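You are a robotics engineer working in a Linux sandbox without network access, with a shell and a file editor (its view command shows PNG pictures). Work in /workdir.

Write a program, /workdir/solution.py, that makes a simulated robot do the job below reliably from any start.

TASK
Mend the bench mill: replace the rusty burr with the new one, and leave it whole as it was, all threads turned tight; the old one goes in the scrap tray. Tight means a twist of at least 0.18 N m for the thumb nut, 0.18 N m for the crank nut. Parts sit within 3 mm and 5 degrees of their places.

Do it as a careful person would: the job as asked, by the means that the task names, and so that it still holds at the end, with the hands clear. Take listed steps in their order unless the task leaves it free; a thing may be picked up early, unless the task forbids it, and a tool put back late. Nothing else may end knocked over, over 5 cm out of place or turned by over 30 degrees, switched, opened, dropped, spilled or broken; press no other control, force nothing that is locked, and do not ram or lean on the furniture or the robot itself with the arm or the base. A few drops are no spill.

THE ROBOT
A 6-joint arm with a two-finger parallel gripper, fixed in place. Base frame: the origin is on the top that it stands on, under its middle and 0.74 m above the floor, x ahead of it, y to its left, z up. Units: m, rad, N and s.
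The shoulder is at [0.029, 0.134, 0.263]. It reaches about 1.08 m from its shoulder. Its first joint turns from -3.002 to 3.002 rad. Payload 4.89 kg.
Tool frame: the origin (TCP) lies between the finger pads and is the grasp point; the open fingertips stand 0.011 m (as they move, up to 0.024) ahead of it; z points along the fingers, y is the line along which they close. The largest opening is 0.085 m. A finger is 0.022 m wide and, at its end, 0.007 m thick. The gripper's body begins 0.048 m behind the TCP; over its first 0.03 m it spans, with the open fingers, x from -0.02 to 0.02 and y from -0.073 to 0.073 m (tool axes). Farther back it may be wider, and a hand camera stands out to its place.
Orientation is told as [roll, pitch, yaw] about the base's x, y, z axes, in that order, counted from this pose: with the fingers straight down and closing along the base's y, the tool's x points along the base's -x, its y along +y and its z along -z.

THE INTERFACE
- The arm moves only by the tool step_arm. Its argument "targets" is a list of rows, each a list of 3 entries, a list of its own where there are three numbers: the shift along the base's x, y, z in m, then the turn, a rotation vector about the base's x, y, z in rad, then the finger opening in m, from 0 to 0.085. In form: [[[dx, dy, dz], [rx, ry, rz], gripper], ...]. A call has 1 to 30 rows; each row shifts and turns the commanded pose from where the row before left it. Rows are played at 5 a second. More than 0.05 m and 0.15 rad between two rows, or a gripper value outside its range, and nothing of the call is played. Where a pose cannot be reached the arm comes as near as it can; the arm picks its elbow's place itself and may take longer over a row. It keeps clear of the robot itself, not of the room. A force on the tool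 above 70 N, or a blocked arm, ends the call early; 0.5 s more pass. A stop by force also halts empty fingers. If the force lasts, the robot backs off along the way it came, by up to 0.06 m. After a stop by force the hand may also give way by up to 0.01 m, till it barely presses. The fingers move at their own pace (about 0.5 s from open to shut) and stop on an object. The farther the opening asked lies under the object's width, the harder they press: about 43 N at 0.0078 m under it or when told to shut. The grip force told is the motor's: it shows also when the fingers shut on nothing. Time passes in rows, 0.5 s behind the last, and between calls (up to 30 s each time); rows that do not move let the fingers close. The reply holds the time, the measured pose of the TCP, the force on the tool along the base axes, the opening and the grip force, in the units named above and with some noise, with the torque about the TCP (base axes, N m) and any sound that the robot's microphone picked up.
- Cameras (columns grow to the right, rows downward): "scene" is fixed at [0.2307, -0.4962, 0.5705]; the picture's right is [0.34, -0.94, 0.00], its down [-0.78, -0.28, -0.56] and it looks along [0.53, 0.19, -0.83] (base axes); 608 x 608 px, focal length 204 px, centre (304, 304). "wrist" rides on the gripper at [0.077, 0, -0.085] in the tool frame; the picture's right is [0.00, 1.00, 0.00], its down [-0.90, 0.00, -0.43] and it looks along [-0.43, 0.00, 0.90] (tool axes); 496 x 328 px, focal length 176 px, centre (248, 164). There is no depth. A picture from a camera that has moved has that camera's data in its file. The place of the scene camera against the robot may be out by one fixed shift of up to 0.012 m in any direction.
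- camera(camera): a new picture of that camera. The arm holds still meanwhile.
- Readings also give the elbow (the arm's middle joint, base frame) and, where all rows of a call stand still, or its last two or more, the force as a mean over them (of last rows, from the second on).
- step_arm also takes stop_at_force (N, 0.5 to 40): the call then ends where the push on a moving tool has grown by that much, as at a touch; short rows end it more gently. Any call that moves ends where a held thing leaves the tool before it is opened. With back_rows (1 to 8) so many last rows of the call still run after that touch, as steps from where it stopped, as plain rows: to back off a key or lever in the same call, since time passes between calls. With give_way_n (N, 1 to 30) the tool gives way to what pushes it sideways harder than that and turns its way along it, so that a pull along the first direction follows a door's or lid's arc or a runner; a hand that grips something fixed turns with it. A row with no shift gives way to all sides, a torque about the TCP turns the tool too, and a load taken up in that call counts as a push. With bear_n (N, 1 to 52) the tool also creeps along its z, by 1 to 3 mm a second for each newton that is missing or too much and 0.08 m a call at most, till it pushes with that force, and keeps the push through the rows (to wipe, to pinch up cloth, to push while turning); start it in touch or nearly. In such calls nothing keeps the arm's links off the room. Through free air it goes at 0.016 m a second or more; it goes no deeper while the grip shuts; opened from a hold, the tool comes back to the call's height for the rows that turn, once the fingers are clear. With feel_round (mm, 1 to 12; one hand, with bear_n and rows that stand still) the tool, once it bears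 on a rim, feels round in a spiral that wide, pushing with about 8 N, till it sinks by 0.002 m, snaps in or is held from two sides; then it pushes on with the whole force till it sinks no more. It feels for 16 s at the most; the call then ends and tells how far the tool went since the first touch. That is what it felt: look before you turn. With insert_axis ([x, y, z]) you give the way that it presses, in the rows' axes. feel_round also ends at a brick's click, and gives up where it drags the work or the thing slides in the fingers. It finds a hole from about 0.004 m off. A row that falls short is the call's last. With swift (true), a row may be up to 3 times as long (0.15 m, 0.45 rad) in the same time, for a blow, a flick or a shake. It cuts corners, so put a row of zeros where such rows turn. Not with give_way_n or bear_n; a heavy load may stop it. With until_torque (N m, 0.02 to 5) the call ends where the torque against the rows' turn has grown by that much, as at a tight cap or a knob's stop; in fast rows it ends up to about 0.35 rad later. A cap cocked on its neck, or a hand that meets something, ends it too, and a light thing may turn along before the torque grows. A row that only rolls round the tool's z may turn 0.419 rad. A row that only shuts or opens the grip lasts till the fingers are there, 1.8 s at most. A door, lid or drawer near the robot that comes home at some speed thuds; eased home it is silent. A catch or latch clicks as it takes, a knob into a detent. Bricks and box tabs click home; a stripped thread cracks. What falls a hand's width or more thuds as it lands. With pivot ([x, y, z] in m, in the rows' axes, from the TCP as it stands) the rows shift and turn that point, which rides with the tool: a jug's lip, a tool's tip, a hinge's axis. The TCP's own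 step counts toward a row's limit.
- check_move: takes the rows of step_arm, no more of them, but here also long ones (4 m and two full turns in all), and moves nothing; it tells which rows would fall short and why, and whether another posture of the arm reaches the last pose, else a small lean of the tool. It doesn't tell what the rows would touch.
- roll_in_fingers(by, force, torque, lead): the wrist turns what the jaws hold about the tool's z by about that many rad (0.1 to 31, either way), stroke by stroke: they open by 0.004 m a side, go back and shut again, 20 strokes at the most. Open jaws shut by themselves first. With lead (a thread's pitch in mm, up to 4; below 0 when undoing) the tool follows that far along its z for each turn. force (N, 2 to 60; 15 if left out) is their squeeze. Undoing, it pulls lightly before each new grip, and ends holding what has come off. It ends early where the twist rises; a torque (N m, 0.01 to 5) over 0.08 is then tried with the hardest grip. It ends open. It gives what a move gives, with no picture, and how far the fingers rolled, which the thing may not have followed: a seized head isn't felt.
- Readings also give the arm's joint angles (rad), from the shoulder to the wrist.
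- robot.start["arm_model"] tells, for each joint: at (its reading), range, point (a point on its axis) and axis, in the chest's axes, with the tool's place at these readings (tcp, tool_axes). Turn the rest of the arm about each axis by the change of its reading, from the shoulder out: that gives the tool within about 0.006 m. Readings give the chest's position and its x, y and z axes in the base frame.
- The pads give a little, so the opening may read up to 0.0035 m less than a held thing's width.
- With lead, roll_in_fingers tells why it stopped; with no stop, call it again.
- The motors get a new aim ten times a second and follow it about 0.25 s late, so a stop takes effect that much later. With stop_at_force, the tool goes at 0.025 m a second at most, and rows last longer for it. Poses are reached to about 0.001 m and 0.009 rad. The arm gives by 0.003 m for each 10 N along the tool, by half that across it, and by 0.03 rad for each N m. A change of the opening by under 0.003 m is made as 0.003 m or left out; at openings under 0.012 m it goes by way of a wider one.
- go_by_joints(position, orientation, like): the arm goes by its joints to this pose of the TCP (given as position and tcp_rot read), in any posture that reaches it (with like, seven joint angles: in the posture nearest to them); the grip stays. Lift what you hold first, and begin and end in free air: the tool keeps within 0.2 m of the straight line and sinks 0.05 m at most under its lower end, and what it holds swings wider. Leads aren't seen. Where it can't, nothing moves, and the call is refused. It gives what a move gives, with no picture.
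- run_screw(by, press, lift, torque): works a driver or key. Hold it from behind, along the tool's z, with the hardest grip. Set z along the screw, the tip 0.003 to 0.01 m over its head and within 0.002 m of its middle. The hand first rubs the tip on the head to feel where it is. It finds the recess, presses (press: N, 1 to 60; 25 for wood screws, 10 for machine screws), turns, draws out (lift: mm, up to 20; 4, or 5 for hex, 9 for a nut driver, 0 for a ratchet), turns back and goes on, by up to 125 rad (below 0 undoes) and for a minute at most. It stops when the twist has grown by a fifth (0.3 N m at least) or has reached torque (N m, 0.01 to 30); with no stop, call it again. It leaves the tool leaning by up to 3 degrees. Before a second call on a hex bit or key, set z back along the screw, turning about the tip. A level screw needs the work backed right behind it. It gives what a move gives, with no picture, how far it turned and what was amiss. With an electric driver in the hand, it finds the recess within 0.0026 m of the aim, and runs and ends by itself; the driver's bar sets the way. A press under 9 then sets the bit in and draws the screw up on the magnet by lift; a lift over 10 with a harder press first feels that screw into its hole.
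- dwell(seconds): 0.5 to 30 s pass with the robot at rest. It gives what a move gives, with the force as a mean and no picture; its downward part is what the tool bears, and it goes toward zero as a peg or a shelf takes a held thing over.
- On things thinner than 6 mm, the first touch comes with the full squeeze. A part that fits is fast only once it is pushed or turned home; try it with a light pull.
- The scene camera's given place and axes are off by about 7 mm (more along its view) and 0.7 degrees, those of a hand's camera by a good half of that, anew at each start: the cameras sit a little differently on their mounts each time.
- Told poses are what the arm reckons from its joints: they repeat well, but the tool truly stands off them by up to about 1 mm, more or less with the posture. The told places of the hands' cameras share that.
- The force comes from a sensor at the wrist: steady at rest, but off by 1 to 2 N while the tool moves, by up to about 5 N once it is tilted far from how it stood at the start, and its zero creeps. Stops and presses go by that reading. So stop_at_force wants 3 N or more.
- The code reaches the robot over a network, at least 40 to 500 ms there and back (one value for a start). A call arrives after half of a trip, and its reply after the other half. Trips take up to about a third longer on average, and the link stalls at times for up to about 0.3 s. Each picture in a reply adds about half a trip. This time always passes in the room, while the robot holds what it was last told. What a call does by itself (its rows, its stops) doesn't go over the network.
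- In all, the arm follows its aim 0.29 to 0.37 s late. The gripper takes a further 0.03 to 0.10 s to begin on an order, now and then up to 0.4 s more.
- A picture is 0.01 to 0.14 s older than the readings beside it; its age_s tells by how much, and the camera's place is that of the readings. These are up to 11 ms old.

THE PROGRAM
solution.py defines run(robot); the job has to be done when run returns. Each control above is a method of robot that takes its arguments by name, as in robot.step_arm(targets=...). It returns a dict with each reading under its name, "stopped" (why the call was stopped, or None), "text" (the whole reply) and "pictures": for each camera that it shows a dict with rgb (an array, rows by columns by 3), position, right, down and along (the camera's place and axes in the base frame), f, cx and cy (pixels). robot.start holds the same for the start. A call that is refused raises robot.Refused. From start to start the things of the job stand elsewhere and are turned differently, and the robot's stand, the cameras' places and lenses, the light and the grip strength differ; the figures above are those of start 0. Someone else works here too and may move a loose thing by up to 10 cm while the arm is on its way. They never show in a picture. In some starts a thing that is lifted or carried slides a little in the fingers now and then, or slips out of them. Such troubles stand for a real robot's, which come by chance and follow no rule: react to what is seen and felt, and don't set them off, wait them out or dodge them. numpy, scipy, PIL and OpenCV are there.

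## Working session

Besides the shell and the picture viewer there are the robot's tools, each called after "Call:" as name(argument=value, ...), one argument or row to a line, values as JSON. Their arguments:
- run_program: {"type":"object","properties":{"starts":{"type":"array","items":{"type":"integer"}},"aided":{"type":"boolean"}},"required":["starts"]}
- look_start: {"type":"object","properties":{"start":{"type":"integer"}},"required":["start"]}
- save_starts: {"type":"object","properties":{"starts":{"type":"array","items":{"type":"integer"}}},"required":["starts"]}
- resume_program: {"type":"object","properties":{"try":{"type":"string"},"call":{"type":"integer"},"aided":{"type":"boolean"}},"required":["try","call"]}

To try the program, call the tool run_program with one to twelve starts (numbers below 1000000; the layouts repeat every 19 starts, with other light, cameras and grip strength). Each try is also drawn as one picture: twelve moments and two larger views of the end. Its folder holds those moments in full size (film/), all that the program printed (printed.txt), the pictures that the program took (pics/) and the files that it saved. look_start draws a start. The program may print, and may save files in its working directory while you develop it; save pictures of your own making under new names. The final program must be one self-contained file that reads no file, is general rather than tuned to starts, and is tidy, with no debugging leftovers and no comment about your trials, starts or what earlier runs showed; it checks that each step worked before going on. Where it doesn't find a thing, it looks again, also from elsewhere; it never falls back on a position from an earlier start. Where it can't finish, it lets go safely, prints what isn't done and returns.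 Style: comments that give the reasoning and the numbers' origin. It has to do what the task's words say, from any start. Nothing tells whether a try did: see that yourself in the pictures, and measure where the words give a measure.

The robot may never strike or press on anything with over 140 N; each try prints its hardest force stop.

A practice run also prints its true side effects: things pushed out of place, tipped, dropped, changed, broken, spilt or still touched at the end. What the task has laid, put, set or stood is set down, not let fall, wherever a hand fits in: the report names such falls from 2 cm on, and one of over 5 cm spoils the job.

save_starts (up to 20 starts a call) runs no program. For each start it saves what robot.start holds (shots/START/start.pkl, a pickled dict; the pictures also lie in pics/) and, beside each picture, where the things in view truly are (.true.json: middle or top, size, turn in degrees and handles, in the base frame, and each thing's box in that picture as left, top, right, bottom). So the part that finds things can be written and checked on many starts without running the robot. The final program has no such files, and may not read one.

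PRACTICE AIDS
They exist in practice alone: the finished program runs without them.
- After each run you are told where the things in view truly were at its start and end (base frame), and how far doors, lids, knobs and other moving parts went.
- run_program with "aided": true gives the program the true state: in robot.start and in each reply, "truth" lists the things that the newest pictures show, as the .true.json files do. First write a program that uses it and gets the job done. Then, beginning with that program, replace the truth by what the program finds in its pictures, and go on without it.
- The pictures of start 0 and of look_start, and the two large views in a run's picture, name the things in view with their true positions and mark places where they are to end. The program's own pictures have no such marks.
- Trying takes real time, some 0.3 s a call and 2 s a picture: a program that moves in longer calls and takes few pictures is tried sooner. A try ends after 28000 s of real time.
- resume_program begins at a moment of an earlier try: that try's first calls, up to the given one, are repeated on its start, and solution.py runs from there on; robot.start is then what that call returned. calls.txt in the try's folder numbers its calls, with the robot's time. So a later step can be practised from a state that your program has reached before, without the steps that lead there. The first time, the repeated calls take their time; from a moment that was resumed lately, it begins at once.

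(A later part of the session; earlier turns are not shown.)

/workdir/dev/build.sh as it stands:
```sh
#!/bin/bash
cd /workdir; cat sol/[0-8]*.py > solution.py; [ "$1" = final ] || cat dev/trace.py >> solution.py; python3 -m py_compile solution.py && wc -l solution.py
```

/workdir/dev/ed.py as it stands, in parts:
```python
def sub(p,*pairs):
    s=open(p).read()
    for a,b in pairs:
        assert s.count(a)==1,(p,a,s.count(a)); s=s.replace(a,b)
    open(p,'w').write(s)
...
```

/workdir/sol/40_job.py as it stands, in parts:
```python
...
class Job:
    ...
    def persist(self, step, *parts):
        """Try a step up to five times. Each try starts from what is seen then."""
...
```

```bash
cd /workdir; sed -n 1,330p sol/40_job.py
```

```text
# ---------------------------------------------------------------- the job

SURVEY = 0.45           # from this height a picture takes in a whole table
HOVER = 0.25            # the fingertips clear the crank's knob (0.191) by 35 mm
LEAN = 0.63             # the spindle stands 80 mm over the burr, so only a leaning palm gets past it
PITCH = 0.00125         # of all three threads
PADS = 15000            # N/m: how far the pads and the wrist give beyond what the TCP's reading shows
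TIGHT = 0.3             # N m: 0.18 is asked; the rest covers the wrist sensor's error of about 0.03


def relative(pose, frame):
    """A pose as seen from another."""
    return np.append(placed(pose[:2] - frame[:2], (0, 0, -frame[2])), wrap(pose[2] - frame[2]))


def gap(a, b):
    """How far a point 70 mm out on a thing moves between two poses, at the most."""
    return np.linalg.norm(a[:2] - b[:2]) + 0.07 * abs(wrap(a[2] - b[2]))


class Job:
    def __init__(self, robot):
        self.arm = Arm(robot)
        # The fingertips reach 24 mm past the TCP; `above` keeps them 2 to 3 mm over a part's foot.
        self.crank_nut = Part("crank nut", CRANK_NUT, nut_marks("dark"), (0, 0, 0.166), 0.025, 0.0265,
                              stroke=1.5 * np.pi, start=0.1733)
        self.crank = Part("crank", CRANK, CRANK_MARKS, (0, 0, 0.154), 0.022, 0.0265, facing=-np.pi / 2)
        # Beside the hopper's bowl the fingers have room for a quarter turn.
        self.thumb_nuts = [Part("thumb nut", THUMB_NUT, nut_marks("brass"), (u, 0, 0.104), 0.025, 0.0265,
                                stroke=np.pi / 2, start=0.1103) for u in (STUD, -STUD)]
        self.hopper = Part("hopper", HOPPER, HOPPER_MARKS, (0, 0, 0.098), 0.076, 0.049, facing=0.0)
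        self.old_burr = Part("rusty burr", BURR, RUST_MARKS, (0, 0, 0.076), 0.05, 0.032, lean=LEAN)
        self.new_burr = Part("new burr", BURR, BURR_MARKS, (0, 0, 0.076), 0.05, 0.032, lean=LEAN)
        self.new_burr.where = "lost"
        self.stack = [self.crank_nut, self.crank, *self.thumb_nuts, self.hopper]
        self.parts = self.stack + [self.old_burr, self.new_burr]
        self.mill = self.bench = self.tray = self.burr_yaw = None
        self.swept = self.arm.swing(self.arm.position)      # the farthest that the first joint has turned right

    # ------------------------------------------------------------ what stands where

    def held(self):
        return next((part for part in self.parts if part.where == "hand"), None)

    def mill_solids(self, measured=()):
        """The mill as it stands now. Its body's edges are measured, and those of the parts named."""
        solids = POSTS + BODY
        for part in self.parts:
            if part.where == "mill":
                solids = shifted(part.solids, part.seat, part in measured) + solids
        return sorted(solids, key=lambda solid: -solid.rim[0, 2])

    def mill_marks(self):
        marks = list(DECK_MARKS)
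        for part in (self.hopper, self.crank):
            if part.where == "mill":
                marks += [(colour, points + part.seat) for colour, points in part.marks]
        return marks if len(marks) > 1 else marks + BARE_MARKS

    def heights(self, margin, mill=True, but=None):
        things = [(part.solids, part.pose) for part in self.parts if part.where == "table" and part is not but]
        return self.bench.heights(things + [(self.mill_solids(), self.mill)] * mill, margin)

    def headroom(self, heights, position, yaw, lean, opening):
        """How far the hand could sink from this pose before it meets something."""
        points = from_tool(np.vstack(hand_shape(opening)), position, attitude(yaw, lean))
        return np.min(points[:, 2] - heights[self.bench.cells(points)])

    def overswing(self, place, yaw=0.0, lean=0.0):
        """How much farther the first joint turns for this pose than the thumb nuts need anyway.

        The shoulder sticks out to the arm's left and sweeps the table behind it as the arm turns right.
        """
        needed = min(self.arm.swing(placed(nut.seat, self.mill)) for nut in self.thumb_nuts)
        return np.maximum(needed - self.arm.swing(place, yaw, lean), 0)

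    # ------------------------------------------------------------ getting about

    def check_hold(self):
        part = self.held()
        if part and self.arm.width < part.width - 0.005:
            part.where, part.pose = "lost", np.append(self.arm.position[:2], self.arm.yaw - part.turn)
            raise Trouble(f"the {part.name} slipped out of the fingers")

    def go(self, *stations):
        # Where the shoulder sweeps new ground it goes slowly, so that a brush does not become a knock.
        swing = self.arm.swing(*stations[-1])
        stopped = self.arm.move(*stations, pace=0.012 if swing < self.swept - 0.01 else 0.045)
        self.swept = min(self.swept, swing)
        self.check_hold()
        if stopped or np.linalg.norm(self.arm.position - stations[-1][0]) > 0.005:
            self.arm.resync()
            raise Trouble("the arm did not get to where it was sent")

    def go_height(self, z):
        self.go((np.append(self.arm.aim[:2], z), self.arm.yaw, self.arm.lean))

    def feel_to(self, z, force=4):
        touched = self.arm.feel_to(z, force)
        self.check_hold()
        return touched

    def travel(self, place, z, yaw, lean=0.0):
        """Up, across and down, passing 15 mm or more over everything on the way."""
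        arm, part = self.arm, self.held()
        level = max(z, arm.aim[2])
        if self.bench:
            heights = self.heights(0.02)
            for x, y, turned, leant in np.linspace([*arm.aim[:2], arm.yaw, arm.lean], [*place[:2], yaw, lean], 30):
                level = max(level, 0.015 - self.headroom(heights, np.array([x, y, 0]), turned, leant, WIDE))
                for solid in part.solids if part else ():
                    under = heights[self.bench.cells(placed(solid.rim, (x, y, turned - part.turn)))]
                    level = max(level, under.max() + part.above + 0.015)
        stations = [(np.append(arm.aim[:2], level), arm.yaw, arm.lean), (np.append(place[:2], level), yaw, lean),
                    (np.append(place[:2], z), yaw, lean)]
        # The arm lags its aim, so a station is repeated to keep it from cutting that corner.
        self.go(*[station for station in stations for _ in range(2)])

    def look_at(self, place, z, side=0.0):
        """A picture of a place, taken from its left as the arm sees it, or from so much farther round."""
        bearing = np.arctan2(*(place[:2] - self.arm.pivot)[::-1]) + np.pi / 2 + side
        stand = place[:2] + 0.3 * z * heading(bearing)
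        if not self.held():
            self.arm.grip = WIDE
        self.travel(stand, z, self.arm.wound(bearing + np.pi, stand))
        return self.arm.look()

    def lookouts(self, place):
        """Pictures of a place from ever more sides, each with how far round it to search."""
        for z, side, reach in ((0.3, 0, 0.16), (0.3, -1.3, 0.16), (SURVEY, 0, 0.5), (SURVEY, -1.3, 0.5), (SURVEY, 1.3, 0.5)):
            try:
                yield self.look_at(place, z, side), reach
            except Trouble:
                self.check_hold()

    # ------------------------------------------------------------ looking

    def spot_mill(self, view, near, reach):
        for score, pose in search(view, self.mill_marks(), near, reach, np.radians(np.arange(0, 360, 5)), 0.004):
            if self.mill is not None and self.crank.where != "mill":        # then both ends look alike
                pose[2] = self.mill[2] + wrap(pose[2] - self.mill[2], np.pi)
            pose, agreement = fit([view], self.mill_solids([self.hopper]), pose)
            if score > 0.55 and agreement > 0.5:
                return pose
        return None

    def survey(self):
        """Find the mill, calibrate the hand camera on it, and map the table round it."""
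        arm, views = self.arm, []
        arm.grip = WIDE
        for bearing in (0.0, -0.7, 0.7, -1.4, 1.4):
            stand = arm.pivot + 0.52 * heading(bearing)
            self.travel(stand, SURVEY, bearing)
            views.append(arm.look())
            self.mill = self.spot_mill(views[-1], stand, 0.55)
            if self.mill is not None:
                break
        else:
            raise Trouble("the mill is nowhere to be seen")
        # A look back from 45 degrees farther round shows what slopes away behind tall things.
        stand = placed(self.mill[:2] - arm.pivot, (*arm.pivot, np.pi / 4))
        self.travel(stand, SURVEY, arm.wound(np.arctan2(*(self.mill[:2] - stand)[::-1]), stand))
        views.append(arm.look())
        first = arm.wound(self.mill[2], self.mill, np.pi / 2) - 0.75 * np.pi
        self.travel(self.mill, SURVEY, first)
        close = [arm.look()]
        pose = self.spot_mill(close[0], self.mill, 0.15)
        if pose is None:
            raise Trouble("the mill is not where it seemed to be")
        self.travel(pose, HOVER, first)
        for quarter in range(4):
            if quarter:
                arm.play(arm.roll(np.pi / 2, WIDE) + [(STILL, STILL, WIDE)])
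            close.append(arm.look())
        arm.mount[:] = 0
        self.mill, agreement = fit(close, self.mill_solids([self.hopper]), pose, (6, 5, 4, 3, 2, 1.5, 1.5), True)
        if agreement < 0.7:
            raise Trouble("the pictures of the mill do not agree")
        views += close
        bench = Bench(views, self.mill[:2])
        bench.forget(BODY[1], self.mill)
        self.tray = max((search(view, TRAY_MARKS, self.mill, 0.6, TRAY_YAWS, 0.005, 1)[0] for view in views),
                        key=lambda found: found[0])[1]
        self.bench = bench
        # A true burr is a ring in the same place from every side.
        self.new_burr.pose = self.mill.copy()
        rings = [found for view in views for found in search(view, BURR_MARKS, self.mill, 0.6, [0], 0.002, 1)]
        rings = [(score, pose) for score, pose in rings if score > 0.75]
        if rings:
            self.new_burr.pose = max(rings, key=lambda ring: sum(s for s, p in rings if gap(p, ring[1]) < 0.015))[1]
            self.new_burr.where = "table"
            bench.forget(BURR[1], self.new_burr.pose)

    def spot(self, part, view, reach):
        """The pose of a part on the table near where it was last seen, or None."""
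        yaws = [0] if part.facing is None else np.radians(np.arange(0, 360, 5))
        others = [other.pose for other in self.parts if other.where == "table" and other is not part]
        for score, pose in search(view, part.marks, part.pose, reach, yaws, 0.002):
            if part is self.hopper:                                         # both ends look alike
                pose[2] = part.pose[2] + wrap(pose[2] - part.pose[2], np.pi)
            if score > 0.7 and all(np.linalg.norm(pose[:2] - other[:2]) > 0.015 for other in others):
                pose, agreement = fit([view], part.solids, pose, (4, 3, 2, 1.5))
                if agreement > 0.45:
                    return pose
        return None

    def find(self, part):
        for view, reach in self.lookouts(part.pose.copy()):
            pose = self.spot(part, view, reach)
            if pose is not None:
                part.where, part.pose = "table", pose
                return
        raise Trouble(f"the {part.name} is nowhere to be seen")

    def find_mill(self):
        for view, reach in self.lookouts(self.mill.copy()):
            pose = self.spot_mill(view, self.mill, reach)
            if pose is not None:
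                self.mill = pose
                return
        raise Trouble("the mill is nowhere to be seen")

    def find_tray(self):
        for view, reach in self.lookouts(self.tray.copy()):
            score, pose = search(view, TRAY_MARKS, self.tray, reach, TRAY_YAWS, 0.004, 1)[0]
            if score > 0.75:
                self.tray = pose
                return view
        raise Trouble("the scrap tray is nowhere to be seen")

    def scrap_in_tray(self):
        """The rusty ring covers an eighth of the tray's floor or more, however it lies."""
        view = self.find_tray()
        rust = view.maps["copper"] * (1 - view.maps["red"])
        return np.mean(view.sample(rust, view.project(placed(TRAY_FLOOR, self.tray))[None]) > 0.5) > 0.05

    def see_between_fingers(self, part, guess, foot):
        """A part's pose as the gripping hand sees it. This close up, the fit needs several first guesses."""
        view, solids = self.arm.look(), shifted(part.solids, foot * UP)
        nudges = np.vstack([np.zeros(3), circle(0.003, 0, count=6)])
        pose, agreement = max((fit([view], solids, guess + nudge, (7, 5, 3, 2, 1.5)) for nudge in nudges),
                              key=lambda found: found[1])
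        if agreement < 0.45 or np.linalg.norm(pose[:2] - guess[:2]) > 0.007:
            raise Trouble(f"the {part.name} is not between the fingers as it should be")
        if part.facing is None:
            pose[2] = guess[2]
        return pose

    # ------------------------------------------------------------ choosing grips and places

    def grip_point(self, part, place, yaw, foot=0.0):
        # Leaning pads meet the ring at their ends, 3 mm ahead of the TCP.
        return np.append(place[:2] + 0.003 * bool(part.lean) * heading(yaw), foot + part.above)

    def clearance(self, part, heights, place, yaw, foot=0.0):
        """The open hand's headroom at a part there; a nut is also gripped crosswise."""
        point = self.grip_point(part, place, yaw, foot)
        return min(self.headroom(heights, point, turned, part.lean, part.open)
                   for turned in ([yaw, yaw + np.pi / 4, yaw + np.pi / 2] if part.stroke else [yaw]))

    def choose_yaw(self, part, pose, foot=0.0, mill=True):
        """The tool's yaw for a grip: clear of other things, and with the least swing of the shoulder.

        The map errs on the high side, so as a last resort the hand may go by feel into what it shows as filled.
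        """
        arm = self.arm
        if part.facing is None:
            yaws = arm.swing(pose) + np.radians(np.arange(-150, 61 if part.stroke else 151, 10))
        else:
            yaws = [arm.wound(pose[2] + part.facing + half, pose) for half in (0, np.pi)]
        costs = np.full(len(yaws), np.inf)
        for margin in (0.03, 0.02, 0.01, 0.0):
            heights = self.heights(margin, mill, but=part)
            overlap = -np.minimum([self.clearance(part, heights, pose, yaw, foot) + 0.002 for yaw in yaws], 0)
            costs = np.minimum(costs, np.where(overlap < 0.04, 50 * overlap - 5 * margin, np.inf))
        costs += [self.overswing(pose, yaw, part.lean) + 0.02 * abs(yaw - arm.yaw) for yaw in yaws]
        for cost, yaw in sorted(zip(costs, yaws)):
            if cost < np.inf and arm.reaches(self.grip_point(part, pose, yaw, foot), yaw, part.lean):
                return yaw
        raise Trouble(f"the hand has no room at the {part.name}")

    def free_spot(self, part):
        """A bare place near the mill for a part, with room for the hand, and the tool's yaw there."""
        arm, bench = self.arm, self.bench
        heights = self.heights(0.02)
        room = ndimage.distance_transform_edt(bench.bare & (heights == 0)) * bench.CELL
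        places = bench.places[::2, ::2][room[::2, ::2] > 0.03]
        if self.new_burr.where == "table":      # the leaning hand needs more room round that
            places = places[np.linalg.norm(places - self.new_burr.pose[:2], axis=1) > 0.14]
        cost = np.linalg.norm(places - self.mill[:2], axis=1) + 2 * self.overswing(places)
        rims = np.vstack([solid.rim for solid in part.solids])
        for place in places[np.argsort(cost)]:
            yaws = arm.swing(place) + np.radians(np.arange(-120, 61 if part.stroke else 121, 30))
            for yaw in sorted(yaws, key=lambda yaw: abs(yaw - arm.yaw) + 9 * self.overswing(place, yaw, part.lean)):
                if (room[bench.cells(placed(rims, (*place, yaw - part.turn)))].min() > 0.015
                        and self.clearance(part, heights, place, yaw) > -0.008
                        and arm.reaches(self.grip_point(part, place, yaw), yaw, part.lean)):
                    return place, yaw
        raise Trouble(f"there is no room to put the {part.name} down")

    # ------------------------------------------------------------ picking up and setting down

    def grasp(self, part):
        self.arm.jaws(part.shut)
        if abs(self.arm.width - part.width) > 0.004:
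            raise Trouble(f"the fingers did not find the {part.name}")

    def lower_fingers(self, part, foot):
        """Down round a part by feel, in case it has been moved since it was seen."""
        if self.feel_to(foot + part.above) and self.arm.position[2] > foot + part.above + 0.003:
            raise Trouble(f"the fingers met something on the way down to the {part.name}")

    def pick(self, part):
        arm = self.arm
        for _ in range(4):
            if part.where == "lost":
                self.find(part)
            yaw = self.choose_yaw(part, part.pose)
            arm.grip = WIDE if part.lean else part.open + 0.01 * (part is not self.hopper)
            self.travel(self.grip_point(part, part.pose, yaw), part.above + 0.06, yaw, part.lean)
            pose = self.spot(part, arm.look(), 0.15)
            if pose is None:
                part.where = "lost"
                continue
            moved, part.pose = np.linalg.norm(pose[:2] - part.pose[:2]), pose
            if part.facing is not None:
                change = wrap(pose[2] + part.facing - yaw, np.pi)
                moved, yaw = max(moved, 0.05 * abs(change)), yaw + change
            if moved < 0.008:
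```

```bash
cd /workdir; sed -n '331,$p' sol/40_job.py; cat dev/trace.py; cat dev/sum.sh
```

```text
                break
        else:
            raise Trouble(f"the {part.name} does not stay in its place")
        arm.grip = part.open
        self.go((self.grip_point(part, pose, yaw, 0.05), yaw, part.lean))
        self.lower_fingers(part, 0.0)
        self.grasp(part)
        if part.stroke:     # flat pads centre a thing one way only, so a nut is gripped crosswise too
            arm.play([(STILL, STILL, part.open)] + arm.roll(np.pi / 2, part.open))
            self.grasp(part)
        part.where, part.turn = "hand", arm.yaw - pose[2]

    def set_down(self, part, place, yaw, floor=0.0):
        """Lower the held part until it rests, and only then let go."""
        arm = self.arm
        point = self.grip_point(part, place, yaw, floor)
        self.travel(point, point[2] + 0.045, yaw, part.lean)
        if not self.feel_to(point[2] - 0.012, 3) or arm.position[2] > point[2] + 0.014:
            self.bench.bare &= np.linalg.norm(self.bench.places - place[:2], axis=2) > 0.06
            raise Trouble(f"the place for the {part.name} is not clear")
        arm.jaws(part.open)
        part.where, part.pose = "table", np.append(place[:2], arm.yaw - part.turn)
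        self.go_height(point[2] + 0.05)

    def park(self, part):
        self.set_down(part, *self.free_spot(part))

    # ------------------------------------------------------------ work at the mill

    def seat_yaw(self, part):
        """The tool's yaw at a part's seat; for a nut, the middle of its strokes."""
        if part.lean:
            if self.burr_yaw is None:
                self.burr_yaw = self.choose_yaw(part, self.mill, part.seat[2], mill=False) - self.mill[2]
            return self.arm.wound(self.mill[2] + self.burr_yaw, self.mill)
        period = np.pi / 4 if part is self.crank_nut else np.pi     # the nuts have eight flats
        return self.arm.wound(self.mill[2] + (part.facing or 0.0), placed(part.seat, self.mill), period)

    def hover(self, part):
        """Measure the mill from over a part's seat, with an empty hand.

        The same view serves when the part comes off and goes on, so its errors cancel.
        """
        arm = self.arm
        for _ in range(4):
            yaw = self.seat_yaw(part)
            arm.grip = WIDE
            self.travel(placed(part.seat, self.mill), HOVER, yaw, part.lean)
            pose, agreement = fit([arm.look()], self.mill_solids(), self.mill, (4, 3, 2, 1.5))
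            if agreement < 0.6:
                self.find_mill()
                continue
            moved, self.mill = gap(pose, self.mill), pose
            if moved < 0.006:
                if part.mill is None or gap(pose, part.mill) > 0.0008:      # less than that is noise
                    part.mill = pose
                return yaw
        raise Trouble("the mill does not stay in its place")

    def reach_in(self, part, yaw):
        """Put the open fingers round a part that sits on the mill."""
        self.arm.grip = part.open
        point = self.grip_point(part, placed(part.seat, part.mill), yaw)
        self.go((np.append(point[:2], HOVER), yaw, part.lean))
        self.go_height(min(part.seat[2] + part.above + 0.04, HOVER))
        self.lower_fingers(part, part.seat[2])

    def lift_off(self, part):
        """Draw a part straight up off its post, stopping if it catches."""
        clear = (0.118 if part in self.thumb_nuts else 0.18) + part.above
        if self.feel_to(min(clear, self.arm.aim[2] + 0.03), 14):
            part.where = "mill"
            raise Trouble(f"the {part.name} does not come off")
        self.go_height(clear + 0.01)

    def feel_axis(self, nut, low):
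        """Centre the hand on a nut: jaws that shut off-centre are pushed sideways."""
        arm = self.arm
        for _ in range(3):
            worst = 0.0
            for yaw in (low + np.pi / 2, low):
                arm.play([(STILL, STILL, nut.open)] + arm.roll(yaw - arm.yaw + 1e-6, nut.open))
                free = arm.force
                self.grasp(nut)
                closing = np.append(heading(yaw + np.pi / 2), 0)
                push = (arm.force - free) @ closing
                axis = arm.position + closing * push / PADS
                worst = max(worst, abs(push))
                arm.play([(STILL, STILL, nut.open), (closing * ((axis - arm.aim) @ closing), STILL, nut.open)])
            if worst < 4:
                break
        nut.seat[:2] = relative(arm.aim, nut.mill)[:2]

    def regrip(self, nut, yaw, z):
        """Rows that open, turn back to a yaw at a height, and shut again."""
        arm, loose = self.arm, nut.width + 0.008
        return ([(STILL, STILL, loose), ((z - arm.aim[2]) * UP, STILL, loose)] + arm.roll(yaw - arm.yaw + 1e-6, loose)
                + [(STILL, STILL, loose), (STILL, STILL, nut.shut)])

    def on_thread(self, nut, zero):
        """Whether a gripped nut holds against a 3 mm lift, which then takes 5 to 8 N."""
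        self.arm.play([(0.003 * UP, STILL, nut.shut)])
        return self.arm.force[2] - zero < -3

    def unscrew(self, nut, low):
        arm = self.arm
        zero, lead = arm.force[2], PITCH * nut.stroke / (2 * np.pi)
        for stroke in range(int(12 * 2 * np.pi / nut.stroke)):      # twelve turns would clear any stud
            z = min(nut.seat[2] + stroke * lead, nut.start + 0.002) + nut.above
            stopped = arm.play(self.regrip(nut, low, z) + [(lead / 2 * UP, STILL, nut.shut)]
                               + arm.roll(nut.stroke, nut.shut) + [(lead / 2 * UP, STILL, nut.shut)])
            if stopped or abs(arm.width - nut.width) > 0.004:
                raise Trouble(f"the fingers lost the {nut.name}")
            if not self.on_thread(nut, zero) and not self.feel_to(arm.aim[2] + 0.006, 6):
                return
        raise Trouble(f"the {nut.name} does not come undone")

    def insert(self, part, point, yaw, foot):
        """Lower the held part at a point until its foot is at that height, feeling round if it catches."""
        arm, depth, slack = self.arm, foot + part.above, 0.002
        top = (0.116 if part in self.thumb_nuts else 0.178) + part.above
        self.travel(point, top + 0.008, yaw, part.lean)
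        for offset in [np.zeros(2)] + [0.0012 * heading(yaw + turn) for turn in (0, np.pi, np.pi / 2, -np.pi / 2)]:
            if offset.any():
                self.go_height(arm.position[2] + 0.005)
                self.go((np.append(point[:2] + offset, arm.aim[2]), yaw, part.lean))
            if not self.feel_to(depth - 0.005) or arm.position[2] < depth - 0.004:
                break
            if arm.position[2] > depth + slack and not part.lean:
                arm.play([(STILL, STILL, part.shut)] * 3, bear_n=6, feel_round=3)
                self.check_hold()
            if abs(arm.position[2] - depth) <= slack:
                return
        raise Trouble(f"the {part.name} does not go home")

    def screw_down(self, nut, high):
        """Turn a nut down until it resists. Gives the twist sensor's zero."""
        arm = self.arm
        lead, foot = PITCH * nut.stroke / (2 * np.pi), arm.aim[2] - nut.above
        while nut.turns < 10:
            engaged = nut.where == "mill"
            arm.play(self.regrip(nut, high, foot + nut.above)[:-1])
            zero_force, zero_twist = arm.force[2], arm.twist
            # Until the thread has taken, the nut is pressed down by 1 mm, about 3 N.
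            stopped = arm.play([(STILL, STILL, nut.shut), (-(lead / 2 if engaged else 0.001) * UP, STILL, nut.shut)]
                               + arm.roll(-nut.stroke, nut.shut, 0.3), until_torque=0.1)
            if abs(arm.width - nut.width) > 0.004:
                self.check_hold()
                raise Trouble(f"the fingers lost the {nut.name}")
            nut.turns += (high - arm.yaw) / (2 * np.pi)
            if stopped:
                nut.where = "mill"
                return zero_twist
            if engaged:
                foot = max(foot - lead, nut.seat[2])
            elif self.on_thread(nut, zero_force):
                nut.where, nut.turns = "mill", nut.stroke / (2 * np.pi)
            elif nut.turns > 2.5:
                break
        raise Trouble(f"the {nut.name} does not run down its thread")

    def tighten(self, nut, high, zero):
        """Turn on in small steps; the twist grows by about 0.03 N m with each."""
        arm = self.arm
        for _ in range(60):
            if arm.yaw < high - nut.stroke:
                arm.play(self.regrip(nut, high, nut.seat[2] + nut.above)[:-1])
                zero = arm.twist
                self.grasp(nut)
            arm.play([(STILL, -0.05 * UP, nut.shut)])
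            if arm.twist - zero > TIGHT:
                arm.jaws(nut.shut)
                if arm.twist - zero > TIGHT - 0.04:     # a second reading rules out a chance peak
                    return
        raise Trouble(f"the {nut.name} does not get tight")

    def release(self, part):
        self.arm.jaws(part.open)
        part.where = "mill"
        self.go_height(HOVER)

    # ------------------------------------------------------------ the steps

    def take_off(self, part):
        """Get a part off the mill and onto the table; the rusty burr stays in the hand."""
        arm = self.arm
        if part.where == "mill":
            yaw = self.hover(part)
            if part.stroke:
                low = yaw - part.stroke / 2
                self.reach_in(part, low + np.pi / 2)
                self.feel_axis(part, low)
                self.unscrew(part, low)
            else:
                self.reach_in(part, yaw)
                if part is not self.crank:      # that sags on the spindle once its nut is off
                    seat = np.append(placed(part.seat, part.mill)[:2], part.mill[2])
                    part.home = relative(self.see_between_fingers(part, seat, part.seat[2]), part.mill)
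                self.grasp(part)
            part.where, part.turn = "hand", arm.yaw - part.mill[2]
            self.lift_off(part)
        if part.where == "lost":
            self.find(part)
        elif part.where == "hand" and part is not self.old_burr:
            self.park(part)

    def scrap(self, burr):
        if self.scrap_in_tray() and burr.where in ("tray", "lost"):
            burr.where = "tray"
            return
        if burr.where == "tray":
            burr.where = "lost"
        self.take_off(burr)
        if burr.where != "hand":
            self.pick(burr)
        self.set_down(burr, self.tray, self.choose_yaw(burr, self.tray, 0.03), 0.004)
        burr.where = "tray"
        if not self.scrap_in_tray():
            raise Trouble("the rusty burr is not in the tray")

    def put_on(self, part):
        arm = self.arm
        yaw = self.hover(part)
        self.pick(part)
        goal = np.append(placed(part.home[:2], part.mill), part.mill[2] + part.home[2])
        if part.facing is not None:
            yaw = arm.wound(goal[2] + part.turn, goal)
        self.travel(self.grip_point(part, goal, yaw), 0.19 + part.above, yaw, part.lean)
        seen = self.see_between_fingers(part, goal, arm.position[2] - part.above)
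        point = arm.position[:2] + goal[:2] - seen[:2]
        yaw += wrap(arm.rotation.as_euler("xyz")[2] - arm.yaw) + wrap(goal[2] - seen[2])
        self.insert(part, point, yaw, part.seat[2])
        self.release(part)

    def screw_on(self, nut):
        arm = self.arm
        high = self.hover(nut) + nut.stroke / 2
        axis = placed(nut.seat, nut.mill)[:2]
        if nut.where == "mill":
            self.reach_in(nut, high)
        else:
            self.pick(nut)
            self.travel(axis, nut.start + nut.above + 0.014, high)
            seen = self.see_between_fingers(nut, np.append(axis, 0), arm.position[2] - nut.above)
            if np.linalg.norm(seen[:2] - arm.position[:2]) > 0.002:
                raise Trouble(f"the {nut.name} has slid off the hand's axis")
            self.insert(nut, axis, high, nut.start)
            if np.linalg.norm(arm.position[:2] - axis) > 0.0012:
                self.feel_axis(nut, high - np.pi / 2)
            nut.turns = 0.0
        self.tighten(nut, high, self.screw_down(nut, high))
        self.release(nut)
        # From the thread's start to the seat is over five turns; a nut that is tight much sooner has jammed.
        if nut.turns < 4:
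            self.take_off(nut)
            raise Trouble(f"the {nut.name} jammed on its thread")

    def crank_error(self):
        """How far the crank stands turned from where it was, seen along its arm."""
        self.hover(self.crank)
        guess = self.crank.mill
        view, solids = self.arm.look(), shifted(CRANK, self.crank.seat)
        pose, _ = max((fit([view], solids, guess + [0, 0, turn], (4, 3, 2, 1.5)) for turn in np.radians([0, -5, 5, -10, 10])),
                      key=lambda found: found[1])
        return wrap(pose[2] - guess[2])

    def fit_crank(self):
        """Tightening drags the crank along, so it is set ahead by that much; 5 degrees are allowed."""
        self.crank.home = np.append(self.crank_nut.seat[:2], np.radians(1.5))
        for attempt in range(3):
            if attempt:
                self.persist(self.take_off, self.crank_nut)
                self.persist(self.take_off, self.crank)
            self.persist(self.put_on, self.crank)
            self.persist(self.screw_on, self.crank_nut)
            error = self.persist(self.crank_error)
            if abs(error) < np.radians(3.5):
                return
            self.crank.home[2] -= error / 2
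        raise Trouble("the crank does not stay in its old direction")

    def recover(self):
        """Get the hand up and empty, whatever state a step left it in."""
        arm, part = self.arm, self.held()
        arm.resync()
        if not part:
            arm.jaws(min(arm.width + 0.014, WIDE))
        self.feel_to(arm.aim[2] + 0.03, 15)
        self.go_height(max(arm.aim[2], HOVER))
        if part:
            self.park(part)

    def persist(self, step, *parts):
        """Try a step up to five times. Each try starts from what is seen then."""
        for attempt in range(5):
            try:
                if attempt:
                    self.recover()
                return step(*parts)
            except (Trouble, self.arm.robot.Refused) as trouble:
                print(f"Trouble: {trouble}.")
        raise Trouble("five tries at a step failed")

    def mend(self):
        self.persist(self.survey)
        for part in self.stack:
            self.persist(self.take_off, part)
        self.persist(self.scrap, self.old_burr)
        self.new_burr.mill, self.new_burr.home = self.old_burr.mill, self.old_burr.home
        self.persist(self.put_on, self.new_burr)
        self.persist(self.put_on, self.hopper)
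        for nut in self.thumb_nuts[::-1]:
            self.persist(self.screw_on, nut)
        self.fit_crank()
        self.persist(self.scrap, self.old_burr)     # a last look that it is still there

    def withdraw(self):
        """Leave the hand empty and high up, with the shoulder swung back from the table."""
        if self.held():
            self.recover()
        self.travel(self.arm.pivot + [0.52, 0], SURVEY, 0.0)

    def undone(self):
        wanted = [(part, "tray" if part is self.old_burr else "mill") for part in self.parts]
        return ", ".join(f"{part.name}: {part.where}, not {place}" for part, place in wanted if part.where != place)


def run(robot):
    job = Job(robot)
    try:
        job.mend()
        print("The mill has its new burr and is whole again; the rusty burr is in the tray.")
    except Trouble as trouble:
        print(f"The job is not done: {trouble}. {job.undone()}")
    try:
        job.persist(job.withdraw)
    except Trouble:
        print("The hand could not be taken clear.")

# ---- development tracing only
import pickle as _pk, functools as _ft, sys as _sys
np.set_printoptions(precision=4, suppress=True, linewidth=250)
_LOG=open('trace.txt','w'); _J={}
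def _w(*a): print(*a,file=_LOG,flush=True)
def _stack():
    f=_sys._getframe(2); n=[]
    while f:
        if f.f_code.co_name in Job.__dict__: n.append(f.f_code.co_name)
        f=f.f_back
    return '<'.join(n[:2])
class _Spy:
    def __init__(s,r): s.r=r; s.start=r.start; s.Refused=r.Refused; s.n=0
    def __getattr__(s,k):
        fn=getattr(s.r,k)
        def call(**kw):
            s.n+=1; r=fn(**kw)
            if k=='camera':
                r['pictures']['wrist']['n']=s.n
                _pk.dump(dict(r,arm={a:b for a,b in _J['job'].arm.now.items() if a not in('pictures','truth')},mount=_J['job'].arm.mount.copy(),eye=(_J['job'].arm.eye[0],_J['job'].arm.eye[1].as_rotvec())),open('p%04d.pkl'%s.n,'wb'))
                t=r.get('truth') or []; t=t['things'] if isinstance(t,dict) else t
                ch=[(o['name'],o.get('centre'),o.get('yaw'),o.get('tilt')) for o in t]
                new=[c for c in ch if str(c) not in _J.setdefault('seen',set())]; _J['seen'].update(map(str,ch))
                _w('#%d PIC'%s.n,_stack(),*new)
            elif k=='step_arm':
                _w('#%d %.1f'%(s.n,r['time_s']),_stack(),np.array(r['position'])*1e3,r['tcp_rot'],'F',r['contact_force'],'Mz',r['moment'][2],'w',r['width'],'j1',r['joint angles'][0],
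                   ' '.join(a for a in kw if a!='targets'),(r['stopped'] or '')[:90],r.get('sound',''),r.get('the tool went since the first touch',''))
            return r
        return call
_fit=fit
def fit(views,solids,pose,*a,**k):
    p,q=_fit(views,solids,pose,*a,**k); S=np.array([1e3,1e3,57.2958]); _w('   fit',_stack(),(np.array(pose)*S).round(1),'->',(p*S).round(2),'%.2f'%q,(views[0].mount*1e3).round(1) if len(views)>1 else ''); return p,q
_search=search
def search(*a,**k):
    f=_search(*a,**k); _w('   search',_stack(),[(round(float(s),2),(p*[1e3,1e3,57.3]).round().tolist()) for s,p in f[:2]]); return f
_init=Job.__init__
def _i(s,r): _J['job']=s; _init(s,r)
Job.__init__=_i
_persist=Job.persist
def _p(s,step,*parts):
    _w('==',step.__name__,*[p.name for p in parts]); _pk.dump({k:v for k,v in s.__dict__.items() if k!='arm'}|{'mount':s.arm.mount},open('state%04d.pkl'%s.arm.robot.n,'wb')) if False else None
    return _persist(s,step,*parts)
Job.persist=_p
_ti=Trouble.__init__
def _t(s,*a): _w('!! TROUBLE',*a); _ti(s,*a)
Trouble.__init__=_t
_run=run
def run(robot):
    _run(_Spy(robot)); print('sim end', _J['job'].arm.now['time_s'])
#!/bin/bash
# per-run digest: troubles, insert outcomes, tightening
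for r in "$@"; do echo "--- $r"; python3 - "$r" <<'P'
import re,sys
L=open(f'/workdir/runs/{sys.argv[1]}/trace.txt').read().split('\n'); out=[]; step=None
def flush():
    if step: out.append(f"{step[0]}:{step[1]}"+(" "+" ".join(step[2]) if step[2] else ""))
for i,l in enumerate(L,1):
    if l.startswith('=='): flush(); step=[i,l[3:].replace('take_off','-').replace('put_on','+').replace('screw_on','+').replace(' ',''),[]]; continue
    if l.startswith('!!'): step[2].append(f'[{i}: {l[11:]}]')
    elif 'feel_round' in l: step[2].append('FR')
    elif 'go<insert' in l: step[2].append('RETRY')
    elif 'passed its limit' in l: step[2].append(f'FORCE@{i}')
    elif 'release<' in l:
        m=re.search(r'Mz (\S+)',L[i-2])
        if 'tighten' in L[i-2]: step[2].append('Mz'+m[1])
    elif 'fit crank_error' in l and 'fit crank_error' not in L[i]: pass
flush(); print(' | '.join(o for o in out if ' ' in o or o is out[-1]))
P
done
```

```bash
cd /workdir; cat dev/ed.py; ls runs | tail -8; ls runs/020* | head -30; d=$(ls -d runs/020* | head -1); head -20 $d/calls.txt 2>/dev/null | cut -c1-220
```

```text
def sub(p,*pairs):
    s=open(p).read()
    for a,b in pairs:
        assert s.count(a)==1,(p,a,s.count(a)); s=s.replace(a,b)
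    open(p,'w').write(s)
def between(p,a,b,new):
    s=open(p).read(); i=s.index(a); j=s.index(b,i) if b else len(s); open(p,'w').write(s[:i]+new+s[j:])
018_start47
018_start53
019_start46
020_start41
020_start46
020_start47
020_start53
021_start53
runs/020_start41:
calls.txt
film
film.png
p0002.pkl
p0004.pkl
p0006.pkl
p0008.pkl
p0010.pkl
p0012.pkl
p0014.pkl
p0016.pkl
p0053.pkl
p0066.pkl
p0135.pkl
p0204.pkl
p0208.pkl
p0227.pkl
p0230.pkl
p0234.pkl
p0245.pkl
p0247.pkl
p0250.pkl
p0255.pkl
p0262.pkl
p0265.pkl
p0270.pkl
p0277.pkl
p0280.pkl
p0282.pkl
1 4.6 s step_arm
2 4.9 s camera
3 10.0 s step_arm
4 10.3 s camera
5 14.6 s step_arm
6 15.0 s camera
7 18.1 s step_arm
8 18.4 s camera
9 20.5 s step_arm
10 20.8 s camera
11 22.9 s step_arm
12 23.3 s camera
13 25.4 s step_arm
14 25.7 s camera
15 33.8 s step_arm
16 34.2 s camera
17 36.5 s step_arm
18 37.6 s step_arm
19 41.3 s step_arm
20 42.6 s step_arm
```

```bash
cd /workdir; for r in 020_start41 020_start46 020_start47 020_start53; do echo $r; grep -n "crank_error" runs/$r/trace.txt | cut -c1-330 | tail -7; done
```

```text
020_start41
616:   fit hover<crank_error [ 544.  -385.7  347.7] -> [ 543.8  -386.13  347.71] 0.80 
617:#517 PIC crank_error<persist
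618:   fit crank_error<persist [ 543.8 -386.1  347.7] -> [ 543.34 -385.12  345.74] 0.59 
619:   fit crank_error<persist [ 543.8 -386.1  342.7] -> [ 543.36 -385.11  345.74] 0.61 
620:   fit crank_error<persist [ 543.8 -386.1  352.7] -> [ 543.36 -385.12  345.74] 0.61 
621:   fit crank_error<persist [ 543.8 -386.1  337.7] -> [ 541.75 -385.06  333.45] 0.38 
622:   fit crank_error<persist [ 543.8 -386.1  357.7] -> [ 542.17 -385.1   356.85] 0.37 
020_start46
623:   fit hover<crank_error [ 424.2 -364.8   46.4] -> [ 424.59 -364.78   46.23] 0.98 
624:#511 PIC crank_error<persist
625:   fit crank_error<persist [ 424.2 -364.8   46.3] -> [ 423.45 -364.91   49.38] 0.63 
626:   fit crank_error<persist [ 424.2 -364.8   41.3] -> [ 422.63 -366.08   41.27] 0.34 
627:   fit crank_error<persist [ 424.2 -364.8   51.3] -> [ 423.44 -365.02   49.29] 0.63 
628:   fit crank_error<persist [ 424.2 -364.8   36.3] -> [ 423.22 -365.63   35.  ] 0.34 
629:   fit crank_error<persist [ 424.2 -364.8   56.3] -> [ 423.43 -364.93   49.36] 0.63 
020_start47
604:   fit hover<crank_error [ 351.8 -345.7  343.9] -> [ 351.52 -345.56  344.04] 0.93 
605:#553 PIC crank_error<persist
606:   fit crank_error<persist [ 351.5 -345.3  343.9] -> [ 350.51 -344.63  341.68] 0.61 
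607:   fit crank_error<persist [ 351.5 -345.3  338.9] -> [ 350.46 -344.61  341.63] 0.61 
608:   fit crank_error<persist [ 351.5 -345.3  348.9] -> [ 351.4  -344.74  343.05] 0.50 
609:   fit crank_error<persist [ 351.5 -345.3  333.9] -> [ 352.83 -345.01  332.77] 0.36 
610:   fit crank_error<persist [ 351.5 -345.3  353.9] -> [ 354.33 -345.67  357.22] 0.36 
020_start53
606:   fit hover<crank_error [ 319.7 -341.8   22.6] -> [ 319.91 -341.86   22.59] 0.96 
607:#495 PIC crank_error<persist
608:   fit crank_error<persist [ 319.7 -341.6   22.5] -> [ 319.53 -340.67   22.8 ] 0.58 
609:   fit crank_error<persist [ 319.7 -341.6   17.5] -> [ 319.46 -340.69   22.71] 0.59 
610:   fit crank_error<persist [ 319.7 -341.6   27.5] -> [ 319.54 -340.67   22.82] 0.58 
611:   fit crank_error<persist [ 319.7 -341.6   12.5] -> [ 318.06 -341.39    7.16] 0.33 
612:   fit crank_error<persist [ 319.7 -341.6   32.5] -> [ 319.89 -340.43   35.52] 0.30 
```

```bash
cd /workdir; python3 - <<'P'
exec(open('dev/ed.py').read())
sub('sol/40_job.py',
("""        for attempt in range(3):
            if attempt:
                self.persist(self.take_off, self.crank_nut)""","""        for attempt, limit in enumerate(np.radians([3, 3.5, 4.5])):
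            if attempt:
                self.persist(self.take_off, self.crank_nut)"""),
("if abs(error) < np.radians(3.5):","if abs(error) < limit:"))
P
dev/build.sh
```

```text
1212 solution.py
```

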